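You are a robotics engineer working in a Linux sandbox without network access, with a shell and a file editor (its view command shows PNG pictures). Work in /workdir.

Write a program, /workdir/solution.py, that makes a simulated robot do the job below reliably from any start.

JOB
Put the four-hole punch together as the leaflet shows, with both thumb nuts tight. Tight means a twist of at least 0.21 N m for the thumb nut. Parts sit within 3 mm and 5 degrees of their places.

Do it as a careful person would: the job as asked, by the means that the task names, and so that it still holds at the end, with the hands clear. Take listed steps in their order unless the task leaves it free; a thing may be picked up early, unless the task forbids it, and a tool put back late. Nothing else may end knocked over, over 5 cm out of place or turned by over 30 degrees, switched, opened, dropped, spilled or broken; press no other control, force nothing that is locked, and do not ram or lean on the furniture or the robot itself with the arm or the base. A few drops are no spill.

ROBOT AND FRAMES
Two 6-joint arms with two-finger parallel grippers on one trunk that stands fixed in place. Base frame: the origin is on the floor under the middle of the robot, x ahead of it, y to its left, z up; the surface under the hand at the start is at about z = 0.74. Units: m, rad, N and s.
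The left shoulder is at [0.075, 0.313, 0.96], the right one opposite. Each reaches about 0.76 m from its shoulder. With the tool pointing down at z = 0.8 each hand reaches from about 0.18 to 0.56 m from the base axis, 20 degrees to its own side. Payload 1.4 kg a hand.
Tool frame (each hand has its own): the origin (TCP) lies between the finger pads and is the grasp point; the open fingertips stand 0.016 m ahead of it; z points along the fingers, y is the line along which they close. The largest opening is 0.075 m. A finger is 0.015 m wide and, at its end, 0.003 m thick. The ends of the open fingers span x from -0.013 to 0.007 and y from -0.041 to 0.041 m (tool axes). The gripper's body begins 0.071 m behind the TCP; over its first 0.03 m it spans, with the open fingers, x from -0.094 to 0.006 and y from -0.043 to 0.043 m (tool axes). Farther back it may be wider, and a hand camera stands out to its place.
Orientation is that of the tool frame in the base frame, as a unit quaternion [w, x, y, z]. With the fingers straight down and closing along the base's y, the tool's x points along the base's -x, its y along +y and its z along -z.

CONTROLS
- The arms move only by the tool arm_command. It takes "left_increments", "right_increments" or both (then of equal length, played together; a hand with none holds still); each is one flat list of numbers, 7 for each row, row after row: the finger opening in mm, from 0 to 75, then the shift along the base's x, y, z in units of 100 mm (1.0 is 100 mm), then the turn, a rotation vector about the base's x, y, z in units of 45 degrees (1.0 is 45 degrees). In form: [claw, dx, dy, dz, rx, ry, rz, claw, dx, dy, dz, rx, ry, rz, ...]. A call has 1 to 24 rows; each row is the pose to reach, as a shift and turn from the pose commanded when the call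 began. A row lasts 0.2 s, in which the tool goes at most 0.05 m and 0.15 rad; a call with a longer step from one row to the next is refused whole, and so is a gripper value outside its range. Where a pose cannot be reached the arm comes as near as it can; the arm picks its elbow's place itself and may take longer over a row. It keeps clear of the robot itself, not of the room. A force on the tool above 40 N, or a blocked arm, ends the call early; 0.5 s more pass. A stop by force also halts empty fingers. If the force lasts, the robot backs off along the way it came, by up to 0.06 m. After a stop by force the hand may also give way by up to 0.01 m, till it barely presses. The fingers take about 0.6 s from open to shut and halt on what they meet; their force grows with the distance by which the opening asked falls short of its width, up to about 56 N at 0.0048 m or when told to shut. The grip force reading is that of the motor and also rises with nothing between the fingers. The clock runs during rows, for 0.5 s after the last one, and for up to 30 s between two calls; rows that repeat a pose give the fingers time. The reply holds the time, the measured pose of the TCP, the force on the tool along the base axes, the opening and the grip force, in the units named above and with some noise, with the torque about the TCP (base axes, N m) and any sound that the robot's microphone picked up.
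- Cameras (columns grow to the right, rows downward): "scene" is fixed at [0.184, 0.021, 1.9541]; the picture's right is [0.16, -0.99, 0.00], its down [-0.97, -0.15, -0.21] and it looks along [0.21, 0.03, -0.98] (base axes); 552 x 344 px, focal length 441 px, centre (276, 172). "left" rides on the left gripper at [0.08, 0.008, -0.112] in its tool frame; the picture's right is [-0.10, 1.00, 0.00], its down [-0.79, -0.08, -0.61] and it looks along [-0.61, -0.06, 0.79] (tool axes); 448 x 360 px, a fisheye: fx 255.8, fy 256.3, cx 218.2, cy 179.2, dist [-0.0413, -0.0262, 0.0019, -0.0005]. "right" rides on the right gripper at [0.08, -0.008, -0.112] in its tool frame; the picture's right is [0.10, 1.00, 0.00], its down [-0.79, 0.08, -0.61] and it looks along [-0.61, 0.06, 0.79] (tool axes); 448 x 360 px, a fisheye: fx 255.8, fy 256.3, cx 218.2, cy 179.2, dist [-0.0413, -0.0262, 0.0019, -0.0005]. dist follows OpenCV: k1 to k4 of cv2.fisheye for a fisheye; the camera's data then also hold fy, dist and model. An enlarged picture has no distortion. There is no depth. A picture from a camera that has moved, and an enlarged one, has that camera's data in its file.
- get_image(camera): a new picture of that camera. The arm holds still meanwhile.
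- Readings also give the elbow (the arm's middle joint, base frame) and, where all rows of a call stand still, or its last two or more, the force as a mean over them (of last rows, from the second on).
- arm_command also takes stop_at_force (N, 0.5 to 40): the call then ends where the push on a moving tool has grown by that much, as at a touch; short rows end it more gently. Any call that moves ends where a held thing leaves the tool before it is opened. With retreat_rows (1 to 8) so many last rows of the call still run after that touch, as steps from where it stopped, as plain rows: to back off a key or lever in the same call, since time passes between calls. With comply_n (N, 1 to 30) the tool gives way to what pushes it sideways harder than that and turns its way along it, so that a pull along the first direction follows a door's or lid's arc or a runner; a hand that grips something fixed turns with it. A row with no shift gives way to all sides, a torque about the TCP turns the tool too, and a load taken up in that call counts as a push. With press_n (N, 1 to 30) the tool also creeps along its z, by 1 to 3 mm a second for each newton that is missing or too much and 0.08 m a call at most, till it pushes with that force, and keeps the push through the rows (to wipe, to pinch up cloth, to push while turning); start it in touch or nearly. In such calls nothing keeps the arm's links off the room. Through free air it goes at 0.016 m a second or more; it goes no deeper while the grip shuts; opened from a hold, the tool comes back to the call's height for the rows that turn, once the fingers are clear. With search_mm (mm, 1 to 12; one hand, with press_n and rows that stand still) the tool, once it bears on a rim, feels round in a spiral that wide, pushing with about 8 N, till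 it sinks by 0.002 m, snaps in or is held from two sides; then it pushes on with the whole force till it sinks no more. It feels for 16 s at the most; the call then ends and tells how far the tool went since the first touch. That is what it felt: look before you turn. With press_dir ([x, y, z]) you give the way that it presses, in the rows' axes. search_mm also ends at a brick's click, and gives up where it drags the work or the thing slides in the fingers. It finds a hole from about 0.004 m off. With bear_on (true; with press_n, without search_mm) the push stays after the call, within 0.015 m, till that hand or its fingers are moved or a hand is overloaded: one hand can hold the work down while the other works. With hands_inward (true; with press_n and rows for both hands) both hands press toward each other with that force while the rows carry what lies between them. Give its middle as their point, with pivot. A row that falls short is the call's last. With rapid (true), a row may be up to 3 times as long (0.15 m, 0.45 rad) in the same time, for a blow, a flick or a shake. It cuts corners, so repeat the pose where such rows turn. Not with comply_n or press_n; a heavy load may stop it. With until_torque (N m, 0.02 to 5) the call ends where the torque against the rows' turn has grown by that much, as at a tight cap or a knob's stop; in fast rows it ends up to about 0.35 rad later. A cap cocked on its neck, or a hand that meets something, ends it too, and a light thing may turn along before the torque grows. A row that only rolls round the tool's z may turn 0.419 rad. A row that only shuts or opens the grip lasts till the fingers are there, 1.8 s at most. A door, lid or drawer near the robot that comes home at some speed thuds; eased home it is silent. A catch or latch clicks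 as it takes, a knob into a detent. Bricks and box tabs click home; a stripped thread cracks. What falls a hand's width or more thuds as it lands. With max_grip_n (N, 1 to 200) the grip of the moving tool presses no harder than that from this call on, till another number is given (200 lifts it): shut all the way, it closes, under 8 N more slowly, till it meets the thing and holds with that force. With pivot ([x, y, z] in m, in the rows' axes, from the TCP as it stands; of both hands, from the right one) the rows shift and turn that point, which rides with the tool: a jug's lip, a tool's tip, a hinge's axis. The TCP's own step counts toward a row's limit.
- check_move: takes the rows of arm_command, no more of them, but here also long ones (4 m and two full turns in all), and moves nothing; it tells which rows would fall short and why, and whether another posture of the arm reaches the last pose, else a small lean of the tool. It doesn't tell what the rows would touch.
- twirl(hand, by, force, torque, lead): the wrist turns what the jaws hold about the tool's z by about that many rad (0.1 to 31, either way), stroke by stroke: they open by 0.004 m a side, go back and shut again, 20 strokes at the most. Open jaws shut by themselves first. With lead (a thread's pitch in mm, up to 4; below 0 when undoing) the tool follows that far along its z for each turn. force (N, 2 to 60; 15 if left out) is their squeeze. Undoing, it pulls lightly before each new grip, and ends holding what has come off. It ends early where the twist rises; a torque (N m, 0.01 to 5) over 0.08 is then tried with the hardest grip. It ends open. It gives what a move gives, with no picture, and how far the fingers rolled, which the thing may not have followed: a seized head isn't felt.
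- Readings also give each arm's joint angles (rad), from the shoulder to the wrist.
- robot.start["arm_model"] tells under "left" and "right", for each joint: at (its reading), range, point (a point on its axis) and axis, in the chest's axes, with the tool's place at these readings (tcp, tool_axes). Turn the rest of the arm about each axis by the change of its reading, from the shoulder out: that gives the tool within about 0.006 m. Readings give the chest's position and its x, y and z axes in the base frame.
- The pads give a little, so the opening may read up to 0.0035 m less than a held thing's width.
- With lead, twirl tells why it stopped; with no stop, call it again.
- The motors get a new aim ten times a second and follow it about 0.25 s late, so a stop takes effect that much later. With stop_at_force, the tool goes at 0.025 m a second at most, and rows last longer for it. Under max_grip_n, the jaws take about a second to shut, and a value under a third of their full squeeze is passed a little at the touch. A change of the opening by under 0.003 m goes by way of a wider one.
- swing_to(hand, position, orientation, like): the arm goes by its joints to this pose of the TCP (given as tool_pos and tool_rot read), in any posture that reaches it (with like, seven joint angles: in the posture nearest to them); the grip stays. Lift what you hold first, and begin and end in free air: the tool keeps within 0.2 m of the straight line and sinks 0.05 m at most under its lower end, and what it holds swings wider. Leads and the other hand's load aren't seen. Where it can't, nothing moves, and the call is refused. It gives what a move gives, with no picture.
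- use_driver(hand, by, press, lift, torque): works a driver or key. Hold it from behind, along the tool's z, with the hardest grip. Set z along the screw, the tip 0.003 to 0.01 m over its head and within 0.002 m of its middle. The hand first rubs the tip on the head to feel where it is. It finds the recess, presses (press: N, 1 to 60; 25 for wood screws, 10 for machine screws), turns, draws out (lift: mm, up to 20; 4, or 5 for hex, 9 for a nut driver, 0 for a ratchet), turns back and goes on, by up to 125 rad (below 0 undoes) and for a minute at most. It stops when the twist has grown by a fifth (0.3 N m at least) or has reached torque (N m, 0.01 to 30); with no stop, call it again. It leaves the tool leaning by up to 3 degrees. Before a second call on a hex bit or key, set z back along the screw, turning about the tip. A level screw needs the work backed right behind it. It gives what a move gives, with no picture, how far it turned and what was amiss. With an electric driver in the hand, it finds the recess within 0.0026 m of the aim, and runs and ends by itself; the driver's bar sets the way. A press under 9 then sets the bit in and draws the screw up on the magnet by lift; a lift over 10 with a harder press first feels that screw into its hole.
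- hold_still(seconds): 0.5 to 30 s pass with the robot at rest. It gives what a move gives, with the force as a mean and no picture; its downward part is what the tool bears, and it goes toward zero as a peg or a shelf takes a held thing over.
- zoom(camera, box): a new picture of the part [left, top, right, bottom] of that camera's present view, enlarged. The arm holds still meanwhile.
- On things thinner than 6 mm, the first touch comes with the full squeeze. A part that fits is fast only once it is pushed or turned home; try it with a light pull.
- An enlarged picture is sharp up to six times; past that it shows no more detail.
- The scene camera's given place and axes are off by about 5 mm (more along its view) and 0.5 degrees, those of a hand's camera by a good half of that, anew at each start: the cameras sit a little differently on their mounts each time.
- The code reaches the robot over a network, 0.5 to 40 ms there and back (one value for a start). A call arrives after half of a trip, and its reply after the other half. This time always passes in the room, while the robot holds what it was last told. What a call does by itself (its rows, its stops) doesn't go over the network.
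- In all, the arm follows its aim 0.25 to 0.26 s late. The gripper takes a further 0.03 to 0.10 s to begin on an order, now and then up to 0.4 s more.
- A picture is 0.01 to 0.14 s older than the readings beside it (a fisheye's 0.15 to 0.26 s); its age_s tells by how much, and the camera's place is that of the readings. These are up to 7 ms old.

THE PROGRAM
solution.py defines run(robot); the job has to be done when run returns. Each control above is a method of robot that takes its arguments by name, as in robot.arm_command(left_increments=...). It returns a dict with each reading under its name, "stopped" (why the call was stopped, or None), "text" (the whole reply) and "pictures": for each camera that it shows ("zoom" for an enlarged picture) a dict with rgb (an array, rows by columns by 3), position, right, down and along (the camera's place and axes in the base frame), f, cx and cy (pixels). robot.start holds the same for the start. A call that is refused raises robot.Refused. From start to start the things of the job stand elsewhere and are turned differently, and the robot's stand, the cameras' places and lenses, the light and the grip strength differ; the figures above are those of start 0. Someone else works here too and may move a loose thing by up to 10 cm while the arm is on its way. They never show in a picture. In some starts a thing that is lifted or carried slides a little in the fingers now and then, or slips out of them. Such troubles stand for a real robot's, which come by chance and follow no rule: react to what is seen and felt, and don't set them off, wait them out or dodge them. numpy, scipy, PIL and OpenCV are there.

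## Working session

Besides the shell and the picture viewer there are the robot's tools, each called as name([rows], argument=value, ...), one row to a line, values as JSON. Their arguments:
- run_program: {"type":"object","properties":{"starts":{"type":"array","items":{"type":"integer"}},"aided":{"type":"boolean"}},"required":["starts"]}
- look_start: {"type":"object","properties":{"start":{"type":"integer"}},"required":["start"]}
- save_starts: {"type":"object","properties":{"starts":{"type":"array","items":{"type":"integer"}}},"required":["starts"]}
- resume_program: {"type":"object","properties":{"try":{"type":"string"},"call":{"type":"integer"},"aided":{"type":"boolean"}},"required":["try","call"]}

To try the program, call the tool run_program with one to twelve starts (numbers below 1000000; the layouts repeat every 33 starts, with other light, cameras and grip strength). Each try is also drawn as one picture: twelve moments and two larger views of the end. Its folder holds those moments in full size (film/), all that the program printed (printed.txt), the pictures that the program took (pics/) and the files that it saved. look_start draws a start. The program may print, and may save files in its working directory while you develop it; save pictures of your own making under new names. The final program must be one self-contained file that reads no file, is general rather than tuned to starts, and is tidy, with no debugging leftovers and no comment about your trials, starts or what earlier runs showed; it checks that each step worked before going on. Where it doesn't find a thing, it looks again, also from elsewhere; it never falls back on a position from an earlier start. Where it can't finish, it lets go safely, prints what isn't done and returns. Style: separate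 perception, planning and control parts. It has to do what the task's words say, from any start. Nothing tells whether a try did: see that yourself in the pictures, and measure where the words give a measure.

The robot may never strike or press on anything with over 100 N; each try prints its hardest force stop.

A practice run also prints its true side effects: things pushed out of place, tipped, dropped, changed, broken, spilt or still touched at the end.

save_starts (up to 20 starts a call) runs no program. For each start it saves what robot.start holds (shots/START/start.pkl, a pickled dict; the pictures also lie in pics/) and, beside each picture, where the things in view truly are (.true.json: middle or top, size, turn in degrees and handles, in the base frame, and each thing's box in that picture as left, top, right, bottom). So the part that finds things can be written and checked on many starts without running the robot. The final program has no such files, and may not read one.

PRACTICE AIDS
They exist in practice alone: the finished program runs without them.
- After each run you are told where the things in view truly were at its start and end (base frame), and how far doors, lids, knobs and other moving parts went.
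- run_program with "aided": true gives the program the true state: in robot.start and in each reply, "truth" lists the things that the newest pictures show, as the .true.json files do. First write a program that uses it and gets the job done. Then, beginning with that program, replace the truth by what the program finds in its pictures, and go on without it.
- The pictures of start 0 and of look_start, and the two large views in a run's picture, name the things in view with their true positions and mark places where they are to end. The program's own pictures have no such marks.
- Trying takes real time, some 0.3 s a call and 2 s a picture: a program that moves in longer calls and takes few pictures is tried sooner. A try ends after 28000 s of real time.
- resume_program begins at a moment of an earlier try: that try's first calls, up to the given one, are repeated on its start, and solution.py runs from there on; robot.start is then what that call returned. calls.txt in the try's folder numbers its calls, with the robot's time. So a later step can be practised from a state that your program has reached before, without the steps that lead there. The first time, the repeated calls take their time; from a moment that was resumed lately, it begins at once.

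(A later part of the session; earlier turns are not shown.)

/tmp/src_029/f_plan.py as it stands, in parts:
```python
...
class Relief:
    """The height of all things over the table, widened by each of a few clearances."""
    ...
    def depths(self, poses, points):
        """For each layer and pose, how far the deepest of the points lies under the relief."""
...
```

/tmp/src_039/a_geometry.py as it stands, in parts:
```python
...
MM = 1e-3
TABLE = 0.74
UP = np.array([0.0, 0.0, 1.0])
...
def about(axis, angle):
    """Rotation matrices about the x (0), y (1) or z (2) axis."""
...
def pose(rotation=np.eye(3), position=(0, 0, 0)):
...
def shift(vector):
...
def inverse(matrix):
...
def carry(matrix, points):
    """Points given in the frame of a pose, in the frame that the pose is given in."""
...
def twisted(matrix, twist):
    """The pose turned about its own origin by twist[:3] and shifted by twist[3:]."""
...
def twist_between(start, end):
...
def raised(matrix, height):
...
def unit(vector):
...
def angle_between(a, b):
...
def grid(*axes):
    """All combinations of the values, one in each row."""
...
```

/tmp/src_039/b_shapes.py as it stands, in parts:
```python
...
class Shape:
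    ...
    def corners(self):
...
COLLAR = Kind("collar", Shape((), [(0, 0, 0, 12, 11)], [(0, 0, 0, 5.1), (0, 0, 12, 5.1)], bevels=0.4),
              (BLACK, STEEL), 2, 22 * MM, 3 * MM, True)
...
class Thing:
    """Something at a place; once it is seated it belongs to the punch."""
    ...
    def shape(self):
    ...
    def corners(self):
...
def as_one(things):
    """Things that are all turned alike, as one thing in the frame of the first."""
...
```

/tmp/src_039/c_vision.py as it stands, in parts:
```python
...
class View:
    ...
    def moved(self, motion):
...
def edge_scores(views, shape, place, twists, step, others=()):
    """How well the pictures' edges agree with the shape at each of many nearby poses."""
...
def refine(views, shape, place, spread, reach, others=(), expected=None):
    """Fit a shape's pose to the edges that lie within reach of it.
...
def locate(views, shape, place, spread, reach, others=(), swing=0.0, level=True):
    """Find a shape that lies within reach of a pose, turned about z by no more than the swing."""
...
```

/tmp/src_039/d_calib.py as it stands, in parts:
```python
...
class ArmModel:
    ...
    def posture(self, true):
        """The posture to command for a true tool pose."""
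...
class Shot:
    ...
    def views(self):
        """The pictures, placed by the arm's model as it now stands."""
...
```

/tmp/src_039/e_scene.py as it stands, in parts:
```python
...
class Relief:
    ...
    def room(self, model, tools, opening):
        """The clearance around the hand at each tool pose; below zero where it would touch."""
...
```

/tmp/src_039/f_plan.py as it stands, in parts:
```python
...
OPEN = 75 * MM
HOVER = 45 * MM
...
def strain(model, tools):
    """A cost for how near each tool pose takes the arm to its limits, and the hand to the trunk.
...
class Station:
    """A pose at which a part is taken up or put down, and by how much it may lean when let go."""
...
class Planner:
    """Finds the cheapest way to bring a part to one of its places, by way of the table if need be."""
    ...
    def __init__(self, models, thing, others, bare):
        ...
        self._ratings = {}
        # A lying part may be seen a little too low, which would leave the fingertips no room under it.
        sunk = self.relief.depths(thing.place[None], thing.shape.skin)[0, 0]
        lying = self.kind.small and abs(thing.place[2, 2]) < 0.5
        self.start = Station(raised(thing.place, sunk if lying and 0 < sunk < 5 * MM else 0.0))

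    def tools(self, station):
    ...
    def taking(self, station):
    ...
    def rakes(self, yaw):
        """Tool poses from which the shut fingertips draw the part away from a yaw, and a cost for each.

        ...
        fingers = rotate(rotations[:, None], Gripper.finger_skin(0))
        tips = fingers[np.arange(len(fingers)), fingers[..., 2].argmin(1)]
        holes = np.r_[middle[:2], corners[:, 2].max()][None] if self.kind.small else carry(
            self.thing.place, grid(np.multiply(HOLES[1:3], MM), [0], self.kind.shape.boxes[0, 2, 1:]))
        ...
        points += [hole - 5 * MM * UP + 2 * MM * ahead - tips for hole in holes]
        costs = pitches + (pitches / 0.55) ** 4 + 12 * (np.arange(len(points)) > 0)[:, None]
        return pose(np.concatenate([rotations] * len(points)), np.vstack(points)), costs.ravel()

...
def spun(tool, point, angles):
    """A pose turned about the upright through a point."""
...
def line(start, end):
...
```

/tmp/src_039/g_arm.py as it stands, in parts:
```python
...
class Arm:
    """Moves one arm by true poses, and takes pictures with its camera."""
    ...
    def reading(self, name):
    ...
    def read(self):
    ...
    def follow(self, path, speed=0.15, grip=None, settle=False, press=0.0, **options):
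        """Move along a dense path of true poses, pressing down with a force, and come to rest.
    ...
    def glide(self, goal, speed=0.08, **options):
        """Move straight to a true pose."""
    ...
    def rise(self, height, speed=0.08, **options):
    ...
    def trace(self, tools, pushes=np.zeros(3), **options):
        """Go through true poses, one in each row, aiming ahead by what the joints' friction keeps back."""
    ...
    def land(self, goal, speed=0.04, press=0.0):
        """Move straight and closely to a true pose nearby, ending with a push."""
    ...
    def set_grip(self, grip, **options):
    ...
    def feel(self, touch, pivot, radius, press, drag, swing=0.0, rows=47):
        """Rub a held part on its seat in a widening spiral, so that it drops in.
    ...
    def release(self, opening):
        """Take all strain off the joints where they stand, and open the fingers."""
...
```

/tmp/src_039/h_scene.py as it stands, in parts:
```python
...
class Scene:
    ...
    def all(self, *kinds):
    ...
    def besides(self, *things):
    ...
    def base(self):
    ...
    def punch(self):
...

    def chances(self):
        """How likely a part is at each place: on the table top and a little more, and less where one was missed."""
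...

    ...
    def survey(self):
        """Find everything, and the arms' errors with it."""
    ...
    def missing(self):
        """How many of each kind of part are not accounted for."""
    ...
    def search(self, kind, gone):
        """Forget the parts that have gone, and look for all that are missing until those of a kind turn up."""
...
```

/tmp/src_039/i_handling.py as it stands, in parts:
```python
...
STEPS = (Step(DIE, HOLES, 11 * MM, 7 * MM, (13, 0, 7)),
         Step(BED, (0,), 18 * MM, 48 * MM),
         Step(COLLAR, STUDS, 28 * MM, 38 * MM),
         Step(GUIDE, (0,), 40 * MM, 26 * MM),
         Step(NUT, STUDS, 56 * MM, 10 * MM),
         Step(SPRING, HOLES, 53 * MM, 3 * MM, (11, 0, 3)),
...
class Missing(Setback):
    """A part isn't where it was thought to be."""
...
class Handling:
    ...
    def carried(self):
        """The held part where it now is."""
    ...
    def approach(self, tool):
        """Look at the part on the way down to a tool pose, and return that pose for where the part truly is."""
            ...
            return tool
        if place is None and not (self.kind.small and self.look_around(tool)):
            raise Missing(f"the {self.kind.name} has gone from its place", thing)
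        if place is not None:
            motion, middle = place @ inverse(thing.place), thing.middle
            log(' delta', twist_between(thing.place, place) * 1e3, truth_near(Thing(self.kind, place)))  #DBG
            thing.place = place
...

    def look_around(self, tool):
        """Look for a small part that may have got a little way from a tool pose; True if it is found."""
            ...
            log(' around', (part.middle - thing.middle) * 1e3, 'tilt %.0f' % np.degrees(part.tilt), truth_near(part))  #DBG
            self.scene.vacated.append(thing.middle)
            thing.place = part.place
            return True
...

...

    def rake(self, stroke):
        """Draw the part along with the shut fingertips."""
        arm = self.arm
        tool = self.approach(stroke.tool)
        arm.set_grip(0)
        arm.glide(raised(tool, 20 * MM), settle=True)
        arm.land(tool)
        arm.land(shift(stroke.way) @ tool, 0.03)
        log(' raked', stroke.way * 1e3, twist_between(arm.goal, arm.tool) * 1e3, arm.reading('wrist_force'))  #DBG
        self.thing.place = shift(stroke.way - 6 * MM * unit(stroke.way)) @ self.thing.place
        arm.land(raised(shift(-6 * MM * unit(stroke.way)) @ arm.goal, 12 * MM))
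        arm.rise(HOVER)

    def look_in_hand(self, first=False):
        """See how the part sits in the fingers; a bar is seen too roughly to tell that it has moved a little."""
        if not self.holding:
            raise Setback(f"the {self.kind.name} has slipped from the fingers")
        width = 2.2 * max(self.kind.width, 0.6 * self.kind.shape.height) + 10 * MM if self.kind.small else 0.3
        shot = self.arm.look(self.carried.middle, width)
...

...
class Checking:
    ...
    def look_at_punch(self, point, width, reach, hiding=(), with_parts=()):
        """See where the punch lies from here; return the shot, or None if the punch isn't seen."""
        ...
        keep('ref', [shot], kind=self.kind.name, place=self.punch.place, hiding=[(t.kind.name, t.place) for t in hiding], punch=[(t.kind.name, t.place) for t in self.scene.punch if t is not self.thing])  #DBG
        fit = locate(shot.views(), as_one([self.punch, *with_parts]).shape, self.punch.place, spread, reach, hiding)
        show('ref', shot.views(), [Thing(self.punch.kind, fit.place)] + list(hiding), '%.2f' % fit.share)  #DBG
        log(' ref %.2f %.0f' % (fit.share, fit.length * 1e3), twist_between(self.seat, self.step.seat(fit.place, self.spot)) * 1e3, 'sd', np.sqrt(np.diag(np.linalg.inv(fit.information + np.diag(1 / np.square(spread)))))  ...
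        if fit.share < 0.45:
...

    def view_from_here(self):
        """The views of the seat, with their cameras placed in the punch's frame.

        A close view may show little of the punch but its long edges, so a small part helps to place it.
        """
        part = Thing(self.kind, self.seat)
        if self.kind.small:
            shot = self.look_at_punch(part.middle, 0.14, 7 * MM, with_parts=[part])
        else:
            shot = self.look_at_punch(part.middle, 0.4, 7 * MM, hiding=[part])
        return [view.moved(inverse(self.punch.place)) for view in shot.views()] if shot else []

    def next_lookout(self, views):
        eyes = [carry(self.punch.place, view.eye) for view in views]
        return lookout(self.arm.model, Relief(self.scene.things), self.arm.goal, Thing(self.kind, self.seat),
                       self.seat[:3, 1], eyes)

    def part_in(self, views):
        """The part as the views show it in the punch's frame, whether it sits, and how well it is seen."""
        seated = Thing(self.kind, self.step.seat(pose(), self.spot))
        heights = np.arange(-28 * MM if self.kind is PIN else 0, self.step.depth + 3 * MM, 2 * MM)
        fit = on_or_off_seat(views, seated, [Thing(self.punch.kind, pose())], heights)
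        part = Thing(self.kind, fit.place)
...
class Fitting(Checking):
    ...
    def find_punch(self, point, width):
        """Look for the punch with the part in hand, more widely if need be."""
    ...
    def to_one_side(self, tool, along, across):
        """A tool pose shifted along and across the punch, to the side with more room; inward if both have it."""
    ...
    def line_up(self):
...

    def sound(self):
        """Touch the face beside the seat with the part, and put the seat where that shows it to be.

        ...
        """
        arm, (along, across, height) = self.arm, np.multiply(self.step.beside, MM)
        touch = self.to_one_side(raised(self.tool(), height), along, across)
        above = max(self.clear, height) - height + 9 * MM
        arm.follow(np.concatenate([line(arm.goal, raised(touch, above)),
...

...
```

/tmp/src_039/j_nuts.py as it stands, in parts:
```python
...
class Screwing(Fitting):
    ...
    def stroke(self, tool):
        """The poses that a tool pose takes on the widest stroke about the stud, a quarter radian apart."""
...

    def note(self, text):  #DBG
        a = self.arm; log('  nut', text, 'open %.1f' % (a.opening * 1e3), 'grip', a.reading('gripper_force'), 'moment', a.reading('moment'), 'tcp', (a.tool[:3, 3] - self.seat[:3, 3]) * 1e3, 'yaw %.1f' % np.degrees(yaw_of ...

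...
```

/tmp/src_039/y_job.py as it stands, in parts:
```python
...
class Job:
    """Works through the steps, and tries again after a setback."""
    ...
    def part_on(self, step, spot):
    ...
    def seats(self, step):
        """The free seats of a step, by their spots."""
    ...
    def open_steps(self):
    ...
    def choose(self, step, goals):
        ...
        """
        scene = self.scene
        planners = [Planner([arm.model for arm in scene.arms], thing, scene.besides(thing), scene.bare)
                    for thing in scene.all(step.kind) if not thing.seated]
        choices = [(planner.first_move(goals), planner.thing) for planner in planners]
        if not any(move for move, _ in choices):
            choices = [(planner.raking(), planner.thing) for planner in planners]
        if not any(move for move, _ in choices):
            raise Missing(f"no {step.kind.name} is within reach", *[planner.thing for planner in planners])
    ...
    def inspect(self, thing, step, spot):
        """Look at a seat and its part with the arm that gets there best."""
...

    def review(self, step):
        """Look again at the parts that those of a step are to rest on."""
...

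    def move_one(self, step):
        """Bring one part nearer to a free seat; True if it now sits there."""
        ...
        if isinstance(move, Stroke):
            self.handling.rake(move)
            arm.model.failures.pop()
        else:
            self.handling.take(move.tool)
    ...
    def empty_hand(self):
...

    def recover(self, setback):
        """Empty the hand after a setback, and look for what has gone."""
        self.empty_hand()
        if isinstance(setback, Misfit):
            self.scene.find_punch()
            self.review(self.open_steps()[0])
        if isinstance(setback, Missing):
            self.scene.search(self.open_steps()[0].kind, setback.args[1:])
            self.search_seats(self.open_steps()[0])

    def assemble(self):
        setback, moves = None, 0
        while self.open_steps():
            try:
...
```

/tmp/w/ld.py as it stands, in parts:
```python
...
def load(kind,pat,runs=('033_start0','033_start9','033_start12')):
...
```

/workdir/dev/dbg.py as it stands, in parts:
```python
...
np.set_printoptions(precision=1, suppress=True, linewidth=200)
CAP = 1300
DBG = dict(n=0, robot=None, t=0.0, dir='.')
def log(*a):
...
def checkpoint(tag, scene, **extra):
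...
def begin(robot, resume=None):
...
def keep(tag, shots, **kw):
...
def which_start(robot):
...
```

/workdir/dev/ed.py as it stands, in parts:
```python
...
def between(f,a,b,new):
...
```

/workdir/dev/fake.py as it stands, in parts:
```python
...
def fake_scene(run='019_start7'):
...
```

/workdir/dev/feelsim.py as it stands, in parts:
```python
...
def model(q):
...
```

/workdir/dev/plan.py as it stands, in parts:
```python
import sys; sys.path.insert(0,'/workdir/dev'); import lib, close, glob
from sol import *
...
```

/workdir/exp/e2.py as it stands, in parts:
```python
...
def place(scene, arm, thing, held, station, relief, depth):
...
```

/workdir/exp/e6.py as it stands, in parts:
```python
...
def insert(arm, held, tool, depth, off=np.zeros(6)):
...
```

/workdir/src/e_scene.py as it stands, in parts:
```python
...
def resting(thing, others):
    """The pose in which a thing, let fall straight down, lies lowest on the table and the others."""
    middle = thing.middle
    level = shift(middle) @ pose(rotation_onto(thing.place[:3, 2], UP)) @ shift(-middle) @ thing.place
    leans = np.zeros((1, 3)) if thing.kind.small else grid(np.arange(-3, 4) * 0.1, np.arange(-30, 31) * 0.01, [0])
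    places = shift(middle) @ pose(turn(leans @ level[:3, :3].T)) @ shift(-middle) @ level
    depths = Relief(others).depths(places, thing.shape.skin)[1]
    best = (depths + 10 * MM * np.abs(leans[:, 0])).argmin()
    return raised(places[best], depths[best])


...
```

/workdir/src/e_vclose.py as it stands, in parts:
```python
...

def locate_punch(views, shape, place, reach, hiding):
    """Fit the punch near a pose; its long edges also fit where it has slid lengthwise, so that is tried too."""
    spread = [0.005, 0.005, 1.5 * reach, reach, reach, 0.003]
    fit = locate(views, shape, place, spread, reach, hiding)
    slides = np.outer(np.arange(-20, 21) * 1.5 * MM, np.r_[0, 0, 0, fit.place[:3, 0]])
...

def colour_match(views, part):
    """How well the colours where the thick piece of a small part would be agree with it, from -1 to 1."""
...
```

```bash
cd /workdir && cat > /tmp/w/ed1.py <<'EOF'
import sys; sys.path.insert(0,'/workdir/dev'); from ed import *
between('e_vclose.py','def locate_punch(','def colour_match(','''def locate_punch(views, shape, place, reach, hiding=()):
    """Fit the punch near a pose.

    Many of its edges also fit where it lies farther along its length or the line of sight, so such poses are tried too.
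    """
    spread = [0.005, 0.005, 1.5 * reach, reach, reach, 0.003]
    fit = locate(views, shape, place, spread, reach, hiding)
    slides = np.outer(np.arange(-20, 21) * 1.5 * MM, np.r_[0, 0, 0, fit.place[:3, 0]])
    best = slides[edge_scores(views, shape, fit.place, slides, 1.5 * MM, hiding).argmax()]
    if np.linalg.norm(best) > 2 * MM:
        other = locate(views, shape, twisted(fit.place, best), spread, 3 * MM, hiding)
        log(' slid %.2f -> %.2f' % (fit.share, other.share), best[3:] * 1e3)  #DBG
        fit = other if other.share > fit.share + 0.04 else fit
    for _ in range(3):
        starts = shift(np.outer(np.arange(-2, 3) * 4 * MM, views[0].camera[:3, 2])) @ fit.place
        other = max((refine(views, shape, start, spread, 2 * MM, hiding) for start in starts), key=lambda some: some.share)
        if other.share < fit.share + 0.02:
            break
        log(' ray %.2f -> %.2f' % (fit.share, other.share), twist_between(fit.place, other.place) * 1e3)  #DBG
        fit = other
    return fit


''')
sub('i_handling.py','''        spread = [0.005, 0.005, 1.5 * reach, reach, reach, 0.003]
        keep(''','''        keep(''')
sub('i_handling.py','fit = locate(shot.views(), as_one([self.punch, *with_parts]).shape, self.punch.place, spread, reach, hiding)','fit = locate_punch(shot.views(), as_one([self.punch, *with_parts]).shape, self.punch.place, reach, hiding)')
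sub('i_handling.py',", 'sd', np.sqrt(np.diag(np.linalg.inv(fit.information + np.diag(1 / np.square(spread))))) * 1e3)  #DBG",")  #DBG")
between('i_handling.py','    def view_from_here(self):','    def next_lookout','''    def view_from_here(self):
        """The views of the seat, with their cameras placed in the punch's frame.

        A view may show little of the punch but its long edges, so a small part helps to place it,
        and a bar on the studs helps to place it lengthwise.
        """
        part = Thing(self.kind, self.seat)
        if self.kind.small:
            shot = self.look_at_punch(part.middle, 0.14, 7 * MM, with_parts=[part])
        else:
            shot = self.look_at_punch(part.middle, 0.4, 7 * MM, hiding=[part])
        if not shot:
            return []
        if not (self.kind.small or self.step.beside):
            whole = as_one([self.punch, Thing(self.kind, self.seat)])
            fit = locate_punch(shot.views(), whole.shape, whole.place, 3 * MM)
            slide = carry(inverse(whole.place), fit.place[:3, 3])[0] * (fit.share > 0.55)
            log(' lengthwise %.2f %.1f' % (fit.share, slide * 1e3))  #DBG
            self.punch.place = self.punch.place @ shift([slide, 0, 0])
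        return [view.moved(inverse(self.punch.place)) for view in shot.views()]

''')
# rake
sub('i_handling.py','''        if place is None and not (self.kind.small and self.look_around(tool)):
            raise Missing(f"the {self.kind.name} has gone from its place", thing)
        if place is not None:
            motion, middle = place @ inverse(thing.place), thing.middle
''','''        middle = thing.middle
        if place is None:
            if not (self.kind.small and self.look_around(tool)):
                raise Missing(f"the {self.kind.name} has gone from its place", thing)
            self.scene.vacated.append(middle)
        else:
            motion = place @ inverse(thing.place)
''')
sub('i_handling.py','''            self.scene.vacated.append(thing.middle)
            thing.place = part.place''','''            thing.place = part.place''')
between('i_handling.py','    def rake(self, stroke):','    def look_in_hand(','''    def rake(self, stroke):
        """Draw the part along with the shut fingertips, and see how far it has come."""
        arm = self.arm
        tool = self.approach(stroke.tool)
        arm.set_grip(0)
        arm.glide(raised(tool, 20 * MM), settle=True)
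        arm.land(tool)
        log(' down', twist_between(arm.goal, arm.tool) * 1e3, arm.reading('wrist_force'))  #DBG
        arm.land(shift(stroke.way) @ tool, 0.03)
        log(' raked', stroke.way * 1e3, twist_between(arm.goal, arm.tool) * 1e3, arm.reading('wrist_force'))  #DBG
        self.thing.place = shift(stroke.way - 6 * MM * unit(stroke.way)) @ self.thing.place
        tool = shift(-3 * MM * unit(stroke.way)) @ arm.goal
        arm.land(raised(tool, 12 * MM))
        arm.rise(HOVER, grip=OPEN)
        if self.kind.small:
            self.look_around(tool)

''')
sub('y_job.py','''            self.handling.rake(move)
            arm.model.failures.pop()
''','''            self.handling.rake(move)
''')
# recovery
between('y_job.py','    def review(self, step):','    def move_one(','''    def loose_over(self, step, spot):
        """A part of a step's kind that is thought to lie at a seat without sitting in it."""
        seated = Thing(step.kind, step.seat(self.scene.base.place, spot))
        return next((thing for thing in self.scene.all(step.kind)
                     if not thing.seated and np.linalg.norm((thing.middle - seated.middle)[:2]) < 15 * MM), None)

    def review(self, step):
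        """Look again at the parts that those of a step are to rest on, where these don't hide them."""
        for earlier in STEPS:
            for spot in earlier.spots if earlier.kind is self.RESTS_ON.get(step.kind) else ():
                thing = self.part_on(earlier, spot)
                if thing and not (spot in step.spots and (self.part_on(step, spot) or self.loose_over(step, spot))):
                    self.inspect(thing, earlier, spot)

    def search_seats(self, step):
        """Look again at the seats that were tried: a part that is missing, or thought to lie loose, may sit there."""
        for spot, seat in self.seats(step).items():
            loose = self.loose_over(step, spot)
            if (step, spot) in self.tried and (loose or step.kind in self.scene.missing()):
                thing = loose or Thing(step.kind, seat)
                self.scene.things = self.scene.besides(thing) + [thing]
                try:
                    self.inspect(thing, step, spot)
                except Setback as setback:
                    log('  search_seats', setback.args[0])  #DBG
                    if isinstance(setback, (Missing, Misfit)) and not loose:
                        self.scene.things.remove(thing)

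''')
between('y_job.py','    def recover(self, setback):','    def assemble(','''    def recover(self, setback):
        """Empty the hand after a setback, and look for what has gone."""
        self.empty_hand()
        step = self.open_steps()[0]
        if isinstance(setback, Missing):
            self.scene.search(step.kind, setback.args[1:])
            self.search_seats(step)
        if isinstance(setback, Misfit):
            self.scene.find_punch()
            self.search_seats(step)
            self.review(step)

''')
EOF
python3 /tmp/w/ed1.py && python3 build.py && cat dev/plan.py && grep -n "PICK\|raked\|around\|delta\|SETB" runs/039_start17/log.txt | sed -n '/collar/,$p' | cut -c1-200 | head -40
```

```text
3314 lines
import sys; sys.path.insert(0,'/workdir/dev'); import lib, close, glob
from sol import *
DBG['dir']='/tmp/w'
for run in sys.argv[1:]:
    scene=close.load(run); job=Job(scene); out=[]; n=0; t0=time.process_time()
    while job.open_steps() and n<45:
        n+=1; step=job.open_steps()[0]
        goals={s:Station(seat,final=True) for s,seat in job.seats(step).items()}
        try: move,thing=job.choose(step,list(goals.values()))
        except Missing:
            out.append('!!NO %s %s'%(step.kind.name,[tuple((t.middle[:2]*1e3).round()) for t in scene.all(step.kind) if not t.seated]))
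            for t in [t for t in scene.all(step.kind) if not t.seated]: scene.things.remove(t)
            for seat in job.seats(step).values(): scene.things.append(Thing(step.kind,seat,True))
            continue
        m=move.model; s='%s%s%.0f'%(step.kind.name[:3],'L' if m is scene.arms[0].model else 'R',move.cost)
        if isinstance(move,Stroke): thing.place=shift(move.way)@thing.place; s='RAKE'+s+'p%.0f'%np.degrees(angle_between(move.tool[:3,2],-UP))
        else:
            held=Thing(thing.kind,inverse(move.tool)@thing.place); relief=Relief(scene.besides(thing))
            c,tool=setting_down(m,relief,held,move.station)
            if move.station.final:
                thing.place,thing.seated=move.station.place,True
                s+='/e%.2f,%.2f'%(m.posture(tool)[2],m.kinematics.backward(tool)[2]) if m.outstretched(tool) else ''
                s+='/p%.0f'%np.degrees(a) if (a:=angle_between(tool[:3,2],-UP))>0.3 else ''
                if step.kind is NUT: a,b=widest_stroke(m,relief,tool,thing.place[:3,3],44*MM); s+='/%.0f°'%np.degrees(a-b)
            else: thing.place=move.station.place; s='('+s+')'
        out.append(s)
    print(run,'%.0fs'%(time.process_time()-t0),' '.join(out),flush=True)
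186:  304   65  235 PICK collar left [712.2 364.  746. ] tilt 0 cost 9.7 pitch 45 elbow 0.73 final
188:  312   66  239  delta [ 4.5  7.9  0.   2.5 -0.4 -3.3] truth [713. 364. 746.] tilt 0 yaw -26.0 err [ 1.8 -0.4 -3.2]
202:  359   67  260 PICK collar left [785.3 345.5 745.2] tilt 0 cost 2.3 pitch 55 elbow 0.62 rake
204:  370   68  265  delta [-5.8  9.6 -0.   1.8 -0.9 -1.9] truth [785. 346. 746.] tilt 0 yaw -164.0 err [ 2.1 -1.3 -2.7]
205:  381   68  269  raked [-44.3  -7.8  -0. ] [-0.1  5.7  2.7 -1.8 -1.5 -4.8] [1.6, 0.3, -0.7]
206:  384   69  271 PICK collar left [748.7 337.9 743.3] tilt 1 cost 54.6 pitch 40 elbow 0.57 rake
210:  401   70  280  around [24.6 13.8  7.4] tilt 0 truth [783. 345. 746.] tilt 0 yaw -164.0 err [-9.7  6.7  4.7]
211:  401   70  280 SETBACK the collar lies differently
212:  407   71  283 PICK collar left [773.3 351.7 750.7] tilt 0 cost -3.5 pitch 60 elbow 0.52 rake
215:  413   73  287  delta [ 8.6  3.  -0.  12.  -6.3 -8.5] truth [783. 345. 746.] tilt 0 yaw -164.0 err [ 2.3  0.4 -3.8]
216:  413   73  287 SETBACK the collar lies differently
217:  421   73  290 SETBACK no collar is within reach
261:  450   87  339 PICK collar left [781.3 345.8 745.6] tilt 0 cost 1.0 pitch 50 elbow 0.52 rake
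263:  474   87  344  delta [-5.9 10.5 -0.   3.7 -2.5 -2.5] truth [783. 345. 746.] tilt 0 yaw -164.0 err [ 2.  -1.7 -2.9]
264:  485   87  348  raked [-44.3  -7.8  -0. ] [ 3.3  7.4  2.4 -1.6 -0.7 -4.1] [1.5, 0.8, -0.4]
265:  488   87  350 SETBACK no collar is within reach
300:  518  106  399 PICK collar left [781.1 344.4 745.5] tilt 0 cost 0.9 pitch 50 elbow 0.52 rake
302:  546  106  404  delta [-7.8  9.3 -0.   2.5 -0.3 -2.2] truth [781. 345. 746.] tilt 0 yaw -164.0 err [ 2.6 -0.8 -2.7]
303:  557  106  408  raked [-44.3  -7.8  -0. ] [ 2.9  5.7  1.2 -2.2 -1.9 -3.4] [1.3, 0.3, -0.6]
304:  560  107  410 PICK collar left [745.2 337.4 743.3] tilt 1 cost 54.1 pitch 40 elbow 0.64 rake
305:  577  108  418  raked [-42.3 -15.4  -0. ] [ 2.2  8.3 -0.  -0.8 -0.7 -2.4] [1.6, -0.5, -0.8]
306:  580  109  420 PICK collar left [708.6 324.1 743.3] tilt 1 cost 52.0 pitch 30 elbow 0.63 rake
309:  591  110  428  around [58.7 10.2  7.3] tilt 0 truth [776. 345. 746.] tilt 0 yaw -162.0 err [ -8.7 -10.7   4.5]
310:  591  110  428 SETBACK the collar lies differently
311:  597  111  431 PICK collar left [767.3 334.3 750.5] tilt 0 cost 20.5 pitch 52 elbow 0.41 relay
313:  606  111  435  delta [ 0.3  4.4 -0.  12.1  7.2 -7.5] truth [776. 345. 746.] tilt 0 yaw -162.0 err [ 3.4 -3.5 -3. ]
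314:  606  111  435 SETBACK the collar lies differently
315:  612  112  438 SETBACK no collar is within reach
354:  642  135  487 PICK collar left [777.1 343.2 745.3] tilt 0 cost 1.3 pitch 50 elbow 0.58 rake
356:  677  136  492  delta [-9.1  7.2 -0.   1.1  0.6 -1.6] truth [776. 345. 746.] tilt 0 yaw -162.0 err [ 2.2 -1.1 -2.3]
357:  688  136  496  raked [-44.3  -7.8  -0. ] [-0.1  6.7  4.1 -0.7 -1.7 -3.7] [1.7, 0.5, 0.2]
358:  691  137  498 PICK collar left [739.8 337.1 743.7] tilt 1 cost 55.1 pitch 40 elbow 0.70 rake
360:  707  137  506  raked [-42.3 -15.4  -0. ] [-1.5  6.1 -1.5 -1.1 -1.  -3.1] [2.0, 0.9, -0.2]
361:  710  138  508 PICK collar left [703.2 323.8 743.7] tilt 1 cost 52.0 pitch 30 elbow 0.63 rake
362:  733  139  517  raked [-45.  -0.  -0.] [ 1.8  4.4 -2.  -0.8 -0.4 -2.1] [1.6, -0.1, -0.4]
363:  736  140  519 PICK collar left [664.2 323.8 743.7] tilt 1 cost 50.9 pitch 20 elbow 0.68 rake
366:  747  142  527  around [99.3 26.3  7.1] tilt 0 truth [775. 345. 746.] tilt 0 yaw -162.0 err [-11.5   5.1   4.8]
367:  747  142  527 SETBACK the collar lies differently
```

```bash
cd /workdir && cat > /tmp/w/ed2.py <<'EOF'
import sys; sys.path.insert(0,'/workdir/dev'); from ed import *
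sub('f_plan.py','''        # A lying part may be seen a little too low, which would leave the fingertips no room under it.
        sunk = self.relief.depths(thing.place[None], thing.shape.skin)[0, 0]
        lying = self.kind.small and abs(thing.place[2, 2]) < 0.5
        self.start = Station(raised(thing.place, sunk if lying and 0 < sunk < 5 * MM else 0.0))
''','''        self.start = Station(thing.place)
''')
sub('f_plan.py','''        tips = fingers[np.arange(len(fingers)), fingers[..., 2].argmin(1)]
''','''        lowest = fingers[..., 2:] < fingers[..., 2:].min(1, keepdims=True) + 0.1 * MM
        tips = (fingers * lowest).sum(1) / lowest.sum(1)
''')
sub('f_plan.py','''        costs = pitches + (pitches / 0.55) ** 4 + 12 * (np.arange(len(points)) > 0)[:, None]
''','''        hole_is_up = len(self.kind.shape.rims) and abs(self.thing.place[2, 2]) > 0.9
        costs = pitches + (pitches / 0.55) ** 4 + (2 if hole_is_up else 12) * (np.arange(len(points)) > 0)[:, None]
''')
sub('h_scene.py','''    def chances(self):''','''    def bed_down(self, thing):
        """A part that is seen a little too low would leave the fingertips no room, so raise it onto its floor."""
        sunk = TABLE - thing.corners[:, 2].min()
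        if thing.kind.small and abs(thing.place[2, 2]) < 0.5:
            sunk = Relief(self.besides(thing)).depths(thing.place[None], thing.shape.skin)[0, 0]
        thing.place = raised(thing.place, sunk if 0 < sunk < 7 * MM else 0.0)

    def chances(self):''')
sub('y_job.py','''        scene = self.scene
        planners = [Planner([arm.model for arm in scene.arms], thing, scene.besides(thing), scene.bare)
                    for thing in scene.all(step.kind) if not thing.seated]
''','''        scene = self.scene
        loose = [thing for thing in scene.all(step.kind) if not thing.seated]
        for thing in loose:
            scene.bed_down(thing)
        planners = [Planner([arm.model for arm in scene.arms], thing, scene.besides(thing), scene.bare)
                    for thing in loose]
''')
sub('i_handling.py','''    def sound(self):''','''    def beside_seat(self):
        """The tool pose at which the part would touch a face beside its seat, and that face's height."""
        along, across, height = np.multiply(self.step.beside, MM)
        return self.to_one_side(raised(self.tool(), height), along, across), height

    def sound(self):''')
sub('i_handling.py','''        arm, (along, across, height) = self.arm, np.multiply(self.step.beside, MM)
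        touch = self.to_one_side(raised(self.tool(), height), along, across)
''','''        arm, (touch, height) = self.arm, self.beside_seat()
''')
sub('j_nuts.py','''    def note(self, text):''','''    def beside_seat(self):
        """The nut's boss touches the stud's end when moved across the line of sight, where pictures err the least."""
        tool, depth = self.tool(), self.step.depth
        return shift(5 * MM * unit(tool[:3, 1] * [1, 1, 0]) + depth * UP) @ tool, depth

    def note(self, text):''')
EOF
python3 /tmp/w/ed2.py && cat > exp/nut.py <<'EOF'
STEPS = STEPS[1:5]
class Done(Exception): pass
class Trials(Screwing):
    def where(self):
        d = self.handling.carried.place[:3, 3] - self.seat[:3, 3]; a = self.away0
        return '%.1f %.1f %.1f' % (d @ a * 1e3, d @ np.cross(UP, a) * 1e3, d[2] * 1e3)
    def unscrew(self, tools, z):
        arm, point = self.arm, self.seat[:3, 3]
        back = np.concatenate([tools[::-1], spun(tools[0], point, np.array([0.2, 0.4]))])
        back = raised(back, z + 2 * MM - tools[-1][2, 3])
        for k in range(4):
            arm.trace(np.concatenate([line(a, b)[[4, 9]] for a, b in zip(back, back[1:])]), 1.0 * UP)
            z0 = arm.tool[2, 3]; self.after = self.where()
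            arm.land(raised(arm.goal, 12 * MM), 0.02)
            if arm.tool[2, 3] - z0 > 7 * MM: return k
            arm.land(back[-1]); nut = self.handling.carried.place
            arm.release(self.WIDE); arm.follow(np.concatenate([line(a, b) for a, b in zip(back[::-1], back[::-1][1:])])); arm.set_grip(0)
            if not self.handling.holding: raise Done()
            self.handling.held.place = inverse(arm.tool) @ nut
        raise Done()
    def start_thread(self):
        arm, depth, rng = self.arm, self.step.depth, np.random.default_rng(int(abs(self.arm.model.errors[0]) * 1e7))
        while DBG['calls'] < 620:
            sound, seek, sweep = rng.random() < 0.7, rng.choice(['none', 'f2.5', 'f4', 'o2', 'o3.5']), rng.choice([0.8, 1.6, 3.2])
            press, off, ang = rng.choice([2.0, 4.0]), rng.choice([0, 0, 2.0, 3.5]), rng.uniform(0, 2 * np.pi)
            full = self.stroke(self.tool()); self.tools = full; span = self.sweep
            sweep = min(sweep, span - 0.3); skip = rng.uniform(0.3, span - sweep + 1e-6)
            first = spun(full[0], self.seat[:3, 3], -skip)
            now = np.linalg.norm(twist_between(arm.goal, full), axis=1).argmin(); then = np.linalg.norm(twist_between(first, full), axis=1).argmin()
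            way = raised(np.concatenate([full[now:then:1 if then > now else -1], first[None]]), self.clear + 20 * MM)
            way = np.concatenate([raised(arm.goal, 8 * MM)[None], way])
            arm.follow(np.concatenate([line(a, b) for a, b in zip(np.concatenate([arm.goal[None], way]), way)]))
            self.line_up(); seen = self.seat; self.away0 = self.away
            if sound: self.sound()
            moved = (self.seat - seen)[:3, 3]
            angles = np.linspace(0, -sweep, 2 + int(sweep / 0.25)); point = self.seat[:3, 3] + off * MM * about(2, ang + np.arctan2(*self.away0[1::-1]))[:, 0]
            tools = raised(spun(shift(point - self.seat[:3, 3]) @ self.tool(), point, angles), angles / (2 * np.pi) * self.LEAD + depth - 3 * MM)
            arm.follow(raised(tools[:1], 9 * MM), settle=True)
            arm.land(tools[0], 0.02, press - 0.5); landed = self.where()
            if seek[0] == 'f': arm.feel(tools[0], point, float(seek[1:]) * MM, press, 0, 0.11, rows=23 if seek == 'f2.5' else 47)
            felt = self.where()
            if seek[0] == 'o':
                rows = max(23, 2 * len(tools)); k = np.arange(1, rows + 1) / rows
                path = raised(spun(tools[0], point, -sweep * k), -sweep * k / (2 * np.pi) * self.LEAD)
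                size = float(seek[1:]) * MM * np.clip(np.minimum(k / 0.5, (0.9 - k) / 0.15), 0, 1)
                arm.trace(shift(size[:, None] * about(2, np.arange(rows) * 2 * np.pi / 8)[..., 0]) @ path, -press * UP)
            else:
                arm.trace(np.concatenate([line(a, b)[[4, 9]] for a, b in zip(tools, tools[1:])]), -press * UP)
            turned, before = self.where(), arm.tool
            arm.land(raised(before, 9 * MM), 0.02); rise = arm.tool[2, 3] - before[2, 3]; self.after = '0 0 0'; k = -1
            head = 'TRIAL %d %s %.1f %.0f %.1f %.2f lean %.0f moved %.1f %.1f | %s | %s | %s | %.1f' % (sound, seek, sweep, press, off, ang, np.degrees(angle_between(before[:3, 2], -UP)), moved @ self.away0 * 1e3, moved[2] * 1e3, landed, felt, turned, rise * 1e3)
            log('  trial', head[6:])
            if rise < 3.5 * MM:
                arm.land(before); k = self.unscrew(tools, before[2, 3])
            log(head, '|', self.after, '|', k)
            if not self.handling.holding: raise Done()
        raise Done()
Screwing = Trials
def run(robot):
    robot, scene = begin(robot); log('start', which_start(robot))
    job = Job(scene)
    try:
        scene.survey(); checkpoint('survey', scene)
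        job.assemble()
    except (Setback, Unfinished, Done) as trouble:
        log('FAILED', trouble.args)
    log('END')
EOF
sed -i 's/^CAP = 1300/CAP = 680/' dev/dbg.py && python3 build.py exp/nut.py && python3 - <<'EOF'
import re
s=open('/workdir/dev/plan.py').read()
s=s.replace("'p%.0f'%np.degrees(angle_between(move.tool[:3,2],-UP))\n        else","'p%.0f y%.2f %s'%(np.degrees(angle_between(move.tool[:3,2],-UP)),move.tool[2,1],((move.tool[:3,3]+.016*move.tool[:3,2]+move.way-thing.middle)*1e3).round())\n        else")
open('/workdir/dev/plan.py','w').write(s)
EOF
cat dev/lib.py | head -20; cat dev/fake.py | head -70
```

```text
3381 lines
import sys,glob,re,types
def load(upto='y'):
    src=[f for f in sorted(glob.glob('/workdir/src/[a-y]_*.py')) if f.split('/')[-1][0]<=upto]
    m=types.ModuleType('sol'); sys.modules['sol']=m
    for i,f in enumerate(src):
        exec(compile(re.sub(r'(?m)^from [a-z]_\w+ import.*$','',open(f).read()),f,'exec'),m.__dict__)
        if i==0: exec(compile(open('/workdir/dev/dbg.py').read(),'dbg','exec'),m.__dict__)
    import os; m.DBG['dir']=os.environ.get('WDIR','/tmp/w'); os.makedirs('/tmp/w',exist_ok=True)
    return m
load()
import sys; sys.path.insert(0,'/workdir/dev'); import lib, close
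import sol; from sol import *
def fake_scene(run='019_start7'):
    scene=close.load(run); spy=DBG['robot']; arms={a.side:a for a in scene.arms}
    pic=pickle.load(open('/workdir/runs/025_start7/dbg/held0002.pkl','rb'))['shots'][0][3][0]
    class Fake:
        Refused=Exception; width=0.02; t=0; stuck=False
        def __init__(s): s.aim={k:a.aim.copy() for k,a in arms.items()}; s.grip={k:.075 for k in arms}; s.start=spy.start
        def reply(s):
            r=dict(spy.start); r.update(stopped=None,text='',time=s.t)
            for k in arms:
                r[k+'_tool_pos']=s.aim[k][:3,3]; r[k+'_tool_rot']=Rotation.from_matrix(s.aim[k][:3,:3]).as_quat(scalar_first=True); r[k+'_gripper_width']=s.grip[k] or s.width
            return r
        def arm_command(s,**kw):
            for k in arms:
                if k+'_increments' in kw:
                    R=np.reshape(kw[k+'_increments'],(-1,7)); assert 1<=len(R)<=24 and (R[:,0]>=0).all() and (R[:,0]<=75.0001).all()
                    P=twisted(s.aim[k],np.c_[R[:,4:]*np.pi/4,R[:,1:4]/10]); Q=np.concatenate([s.aim[k][None],P]); d=twist_between(Q[:-1],Q[1:]); f=3 if kw.get('rapid') else 1
                    assert np.linalg.norm(d[:,:3],axis=1).max()<.15*f and np.linalg.norm(d[:,3:],axis=1).max()<.05*f, d
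                    s.aim[k]=P[-1]; s.grip[k]=R[-1,0]/1e3; s.t+=.5+.2*len(R)
            return s.reply()
        def swing_to(s,hand,position,orientation,like): s.aim[hand]=pose(Rotation.from_quat(orientation,scalar_first=True).as_matrix(),position); s.t+=2; return s.reply()
        def hold_still(s,seconds): s.t+=seconds; return s.reply()
        def zoom(s,camera,box):
            assert 0<=box[0]<box[2]<=448 and 0<=box[1]<box[3]<=360,box
            C=s.aim[camera]@arms[camera].given_mount; p=dict(pic); p.update(right=C[:3,0],down=C[:3,1],along=C[:3,2],position=C[:3,3],f=300); return dict(pictures=dict(zoom=p),time=s.t)
    spy.r=Fake()
    real=sol.refine
    def refine(views,shape,place,*a,**k):
        f=real(views,shape,place,*a,**k); return Fit(place,f.information,0.9,0.3)
    sol.refine=refine
    sol.locate=lambda views,shape,place,spread,reach,others=(),swing=0,level=True: refine(views,shape,place,spread,reach,others)
    def near(views,thing,others): spy.r.width=thing.kind.width-.001; return thing.place
    sol.small_part_closely=sol.bar_closely=near
    return scene
if __name__=='__main__':
    scene=fake_scene(*sys.argv[1:]); DBG['twist']=2; job=Job(scene); open('/tmp/w/log.txt','w')
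    Arm.SLACK=Arm.SLACK*0; land=Arm.land
    def fake_land(s,goal,speed=.04,press=0):
        f=sys._getframe(1); n=f.f_code.co_name
        if n=='start_thread' and speed==.02 and not press: return
        if n=='sound': goal=f.f_locals['touch']
        if n=='sink': goal=raised(goal,max(0,(f.f_locals['self'].tool()-goal)[2,3]))
        land(s,goal,speed,press)
    Arm.land=fake_land
    Screwing.AIMED_TWIST=-1; Screwing.MOST_TURNS=2; Screwing.LEAST_TURNS=1
    job.assemble(); job.stand_clear(); print(DBG['t'],DBG['calls'],time.process_time())
```

```bash
cd /workdir && (OMP_NUM_THREADS=1 python3 dev/plan.py 039_start17 > /tmp/w/p17.txt 2>&1 &); cat > /tmp/w/fakeexp.py <<'EOF'
import sys; sys.path.insert(0,'/workdir/dev'); import fake; from fake import *
scene=fake_scene('030_start0'); exec(open(sys.argv[1]).read(), sol.__dict__); job=Job(scene); open('/tmp/w/log.txt','w'); DBG['calls']=300
Arm.SLACK=Arm.SLACK*0; land=Arm.land; rng=np.random.default_rng(0)
def fake_land(s,goal,speed=.04,press=0):
    f=sys._getframe(1); n=f.f_code.co_name
    if n=='start_thread' and speed==.02 and not press and rng.random()<.5: return
    if n=='sound': goal=f.f_locals['touch']
    if n=='sink': goal=raised(goal,max(0,(f.f_locals['self'].tool()-goal)[2,3]))
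    land(s,goal,speed,press)
Arm.land=fake_land
try: job.assemble()
except sol.Done: print('done')
EOF
OMP_NUM_THREADS=1 python3 /tmp/w/fakeexp.py exp/nut.py; grep "TRIAL\|SETB" /tmp/w/log.txt | cut -c1-220; cat /tmp/w/p17.txt
```

```text
done
  228    6  430 TRIAL 1 f2.5 0.8 4 3.5 6.00 lean 2 moved -0.4 0.0 | 5.0 7.4 -3.0 | 5.2 8.6 -4.4 | 5.2 4.5 -4.1 | 9.0 | 0 0 0 | -1
  248    7  439 TRIAL 0 o2 0.8 2 2.0 2.58 lean 1 moved 0.0 0.0 | -2.7 0.4 3.0 | -2.7 0.4 3.0 | -3.7 -1.0 1.4 | 0.0 | -1.2 0.5 6.2 | 0
  279    7  453 TRIAL 1 o3.5 3.2 4 3.5 2.35 lean 2 moved -0.4 0.0 | -1.2 10.7 -2.8 | -1.2 10.7 -2.8 | -5.5 10.1 -4.6 | 0.0 | -3.4 -1.5 1.0 | 0
  306    7  466 TRIAL 1 o3.5 0.8 2 0.0 4.54 lean 1 moved -0.4 0.0 | -0.4 -1.7 2.9 | -0.4 -1.7 2.9 | -1.3 -4.0 1.2 | 0.0 | 0.3 0.8 6.1 | 0
  324    7  476 TRIAL 1 o3.5 0.8 4 0.0 2.57 lean 2 moved -0.4 0.0 | -1.1 -3.9 -2.4 | -1.1 -3.9 -2.4 | -2.8 -7.8 -4.3 | 9.0 | 0 0 0 | -1
  344    8  486 TRIAL 1 o3.5 0.8 2 3.5 2.90 lean 1 moved -0.4 0.0 | -4.6 0.9 3.0 | -4.6 0.9 3.0 | -5.4 -0.2 1.5 | 9.0 | 0 0 0 | -1
  360    8  496 TRIAL 1 none 0.8 4 2.0 3.68 lean 1 moved -0.4 0.0 | -4.3 -2.1 -2.3 | -4.3 -2.1 -2.3 | -5.8 -4.5 -3.9 | 9.0 | 0 0 0 | -1
  387    8  508 TRIAL 1 f4 1.6 2 3.5 4.44 lean 1 moved -0.4 0.0 | -1.9 -4.0 3.0 | -2.3 -4.2 1.7 | -4.8 -6.3 1.0 | 9.0 | 0 0 0 | -1
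  404    9  518 TRIAL 1 none 0.8 2 0.0 0.86 lean 1 moved -0.4 0.0 | -0.6 -1.4 3.0 | -0.6 -1.4 3.0 | -1.6 -3.4 1.3 | 9.0 | 0 0 0 | -1
  426    9  529 TRIAL 1 o3.5 3.2 2 0.0 5.81 lean 1 moved -0.4 0.0 | -0.7 2.4 2.9 | -0.7 2.4 2.9 | -3.9 3.8 0.6 | 9.0 | 0 0 0 | -1
  457    9  542 TRIAL 1 f2.5 3.2 4 3.5 0.27 lean 2 moved -0.4 0.0 | 4.5 9.0 -2.8 | 4.7 10.2 -4.2 | 0.2 8.6 -4.6 | 9.0 | 0 0 0 | -1
  491    9  555 TRIAL 0 f2.5 3.2 2 3.5 4.60 lean 1 moved 0.0 0.0 | -0.2 -0.2 2.7 | -0.2 0.9 1.3 | -2.5 0.4 0.7 | 0.0 | 1.1 -6.0 6.3 | 0
  516   10  566 TRIAL 1 f2.5 1.6 2 0.0 1.08 lean 1 moved -0.4 0.0 | -1.0 -0.6 3.0 | -1.4 -0.8 1.7 | -3.9 -2.8 1.0 | 9.0 | 0 0 0 | -1
  544   10  577 TRIAL 0 f4 0.8 2 3.5 0.70 lean 1 moved 0.0 0.0 | 1.8 1.4 2.9 | 1.4 1.1 1.6 | 0.7 -0.2 1.3 | 0.0 | 2.3 3.4 6.2 | 0
  561   10  587 TRIAL 1 o2 1.6 2 0.0 3.12 lean 1 moved -0.4 0.0 | -1.1 -0.2 3.0 | -1.1 -0.2 3.0 | -3.8 -2.0 1.1 | 9.0 | 0 0 0 | -1
  584   11  599 TRIAL 1 none 0.8 2 0.0 2.52 lean 0 moved -0.4 0.0 | -1.2 1.1 3.0 | -1.2 1.1 3.0 | -1.5 0.4 1.5 | 0.0 | 1.1 -1.0 6.4 | 0
  607   11  608 TRIAL 0 f4 1.6 2 3.5 4.63 lean 1 moved 0.0 0.0 | -1.1 -1.3 2.9 | -1.4 -0.6 1.5 | -2.0 -2.5 1.3 | 9.0 | 0 0 0 | -1
  633   11  620 TRIAL 1 f2.5 3.2 2 3.5 5.54 lean 1 moved -0.4 0.0 | 2.1 0.3 2.8 | 2.0 1.3 1.4 | -0.7 1.5 0.6 | 9.0 | 0 0 0 | -1
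039_start17 10s dieL1 dieL1 dieL3/p23 dieL4/p30 papL1 colL10/p45 RAKEcolL-8p55 y-0.82 [4. 0. 3.] (colL9) colL2 guiR1 thuR1/240° (thuR7) thuL1/240° sprL1 sprL1 sprL1 sprL3/p23 pinR1 pinR1 pinR2 !!NO pin [] hanR2
```

```bash
cd /workdir && cat > /tmp/w/rk.py <<'EOF'
import sys; sys.path.insert(0,'/workdir/dev'); import lib, close
from sol import *
scene=close.load('039_start17'); thing=max(scene.all(COLLAR),key=lambda t:t.middle[0]); scene.bed_down(thing)
P=Planner([a.model for a in scene.arms],thing,scene.besides(thing),scene.bare); m=scene.arms[0].model
pr=grid(np.arange(0, 61, 5), [-90, -70, -45, 0, 45, 70, 90])
for yaw in (-20,-10,0,10,20):
    tools,costs=P.rakes(np.radians(yaw)); s=strain(m,tools); room=P.relief.room(m,tools,0)
    for i in np.flatnonzero(np.isfinite(s)&(room>0)):
        if yaw in (0,10): print(yaw,'hole' if i>=len(pr) else 'behind',pr[i%len(pr)],'strain %.1f room %.1f elbow %.2f'%(s[i],room[i]*1e3,m.posture(tools[i])[2]))
print(thing.middle)
for dx in range(0,30,3): print(dx,P.taking(Station(shift([-dx*MM,0,0])@thing.place)).min().round(1),end='; ')
EOF
OMP_NUM_THREADS=1 python3 /tmp/w/rk.py; grep -n "LEAST_ELBOW\|def outstretched" -A3 src/a_geometry.py src/d_calib.py | head -60
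```

```text
10 hole [ 55 -70] strain 2.5 room 4.0 elbow 0.51
10 hole [ 55 -45] strain 22.3 room 10.0 elbow 0.32
[0.8 0.3 0.7]
0 inf; 3 inf; 6 inf; 9 inf; 12 inf; 15 inf; 18 inf; 21 inf; 24 inf; 27 inf; src/a_geometry.py:138:    LEAST_ELBOW = 0.32
src/a_geometry.py-139-
src/a_geometry.py-140-    def __init__(self, model, chest):
src/a_geometry.py-141-        at, limits, points, axes = (np.array(model[key], float)[self.JOINTS]
--
src/a_geometry.py:168:        short = np.maximum(self.LEAST_ELBOW - posture[..., 2:3], 0)
src/a_geometry.py-169-        return (posture + short * [0, -0.49, 1, -0.51, 0, 0]).clip(self.low + 0.005, self.high - 0.005)
src/a_geometry.py-170-
src/a_geometry.py-171-    def forward(self, posture):
--
src/d_calib.py:57:    def outstretched(self, true):
src/d_calib.py-58-        """Whether the arm is so straight at true tool poses that a fast move leaves it shaking."""
src/d_calib.py-59-        return (self.posture(true)[..., 2] < 0.65) | (self.kinematics.backward(true)[..., 2] < 0.5)
src/d_calib.py-60-
```

```bash
cd /workdir && python3 - <<'EOF'
import json,numpy as np
T=json.load(open('dev/truths.json'))
R=[]
for s,L in T.items():
    for t in L:
        c=np.array(t['centre']); d=min(np.linalg.norm(c-[.075,y,.96]) for y in(.313,-.313))
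        R.append((round(d*1e3),s,t['name'],(c*1e3).round().tolist()))
for r in sorted(R,reverse=True):
    if r[2] in('leaflet',) or 'leaf' in r[2] or 'instr' in r[2]: continue
    if r[0]>655: print(r)
print(len(T))
EOF
```

```text
(742, '17', 'spacer collar', [785.0, 346.0, 746.0])
(724, '8', 'return spring', [768.0, 290.0, 753.0])
(722, '11', 'return spring', [743.0, 132.0, 753.0])
(718, '7', 'punch pin', [762.0, -244.0, 764.0])
(706, '11', 'punch pin', [741.0, -444.0, 764.0])
(688, '8', 'punch pin', [734.0, -299.0, 764.0])
(683, '19', 'punch die', [723.0, 350.0, 748.0])
(681, '11', 'return spring', [704.0, 154.0, 753.0])
(680, '0', 'spacer collar', [690.0, 508.0, 746.0])
(677, '18', 'punch die', [658.0, -41.0, 748.0])
(675, '17', 'spacer collar', [713.0, 364.0, 746.0])
(675, '16', 'punch pin', [638.0, -629.0, 764.0])
(671, '7', 'punch pin', [717.0, -323.0, 764.0])
(670, '5', 'punch die', [669.0, 86.0, 748.0])
(666, '15', 'return spring', [636.0, 19.0, 753.0])
(664, '4', 'punch die', [704.0, 310.0, 748.0])
(658, '13', 'return spring', [696.0, 246.0, 753.0])
(657, '9', 'punch die', [690.0, 221.0, 748.0])
20
```

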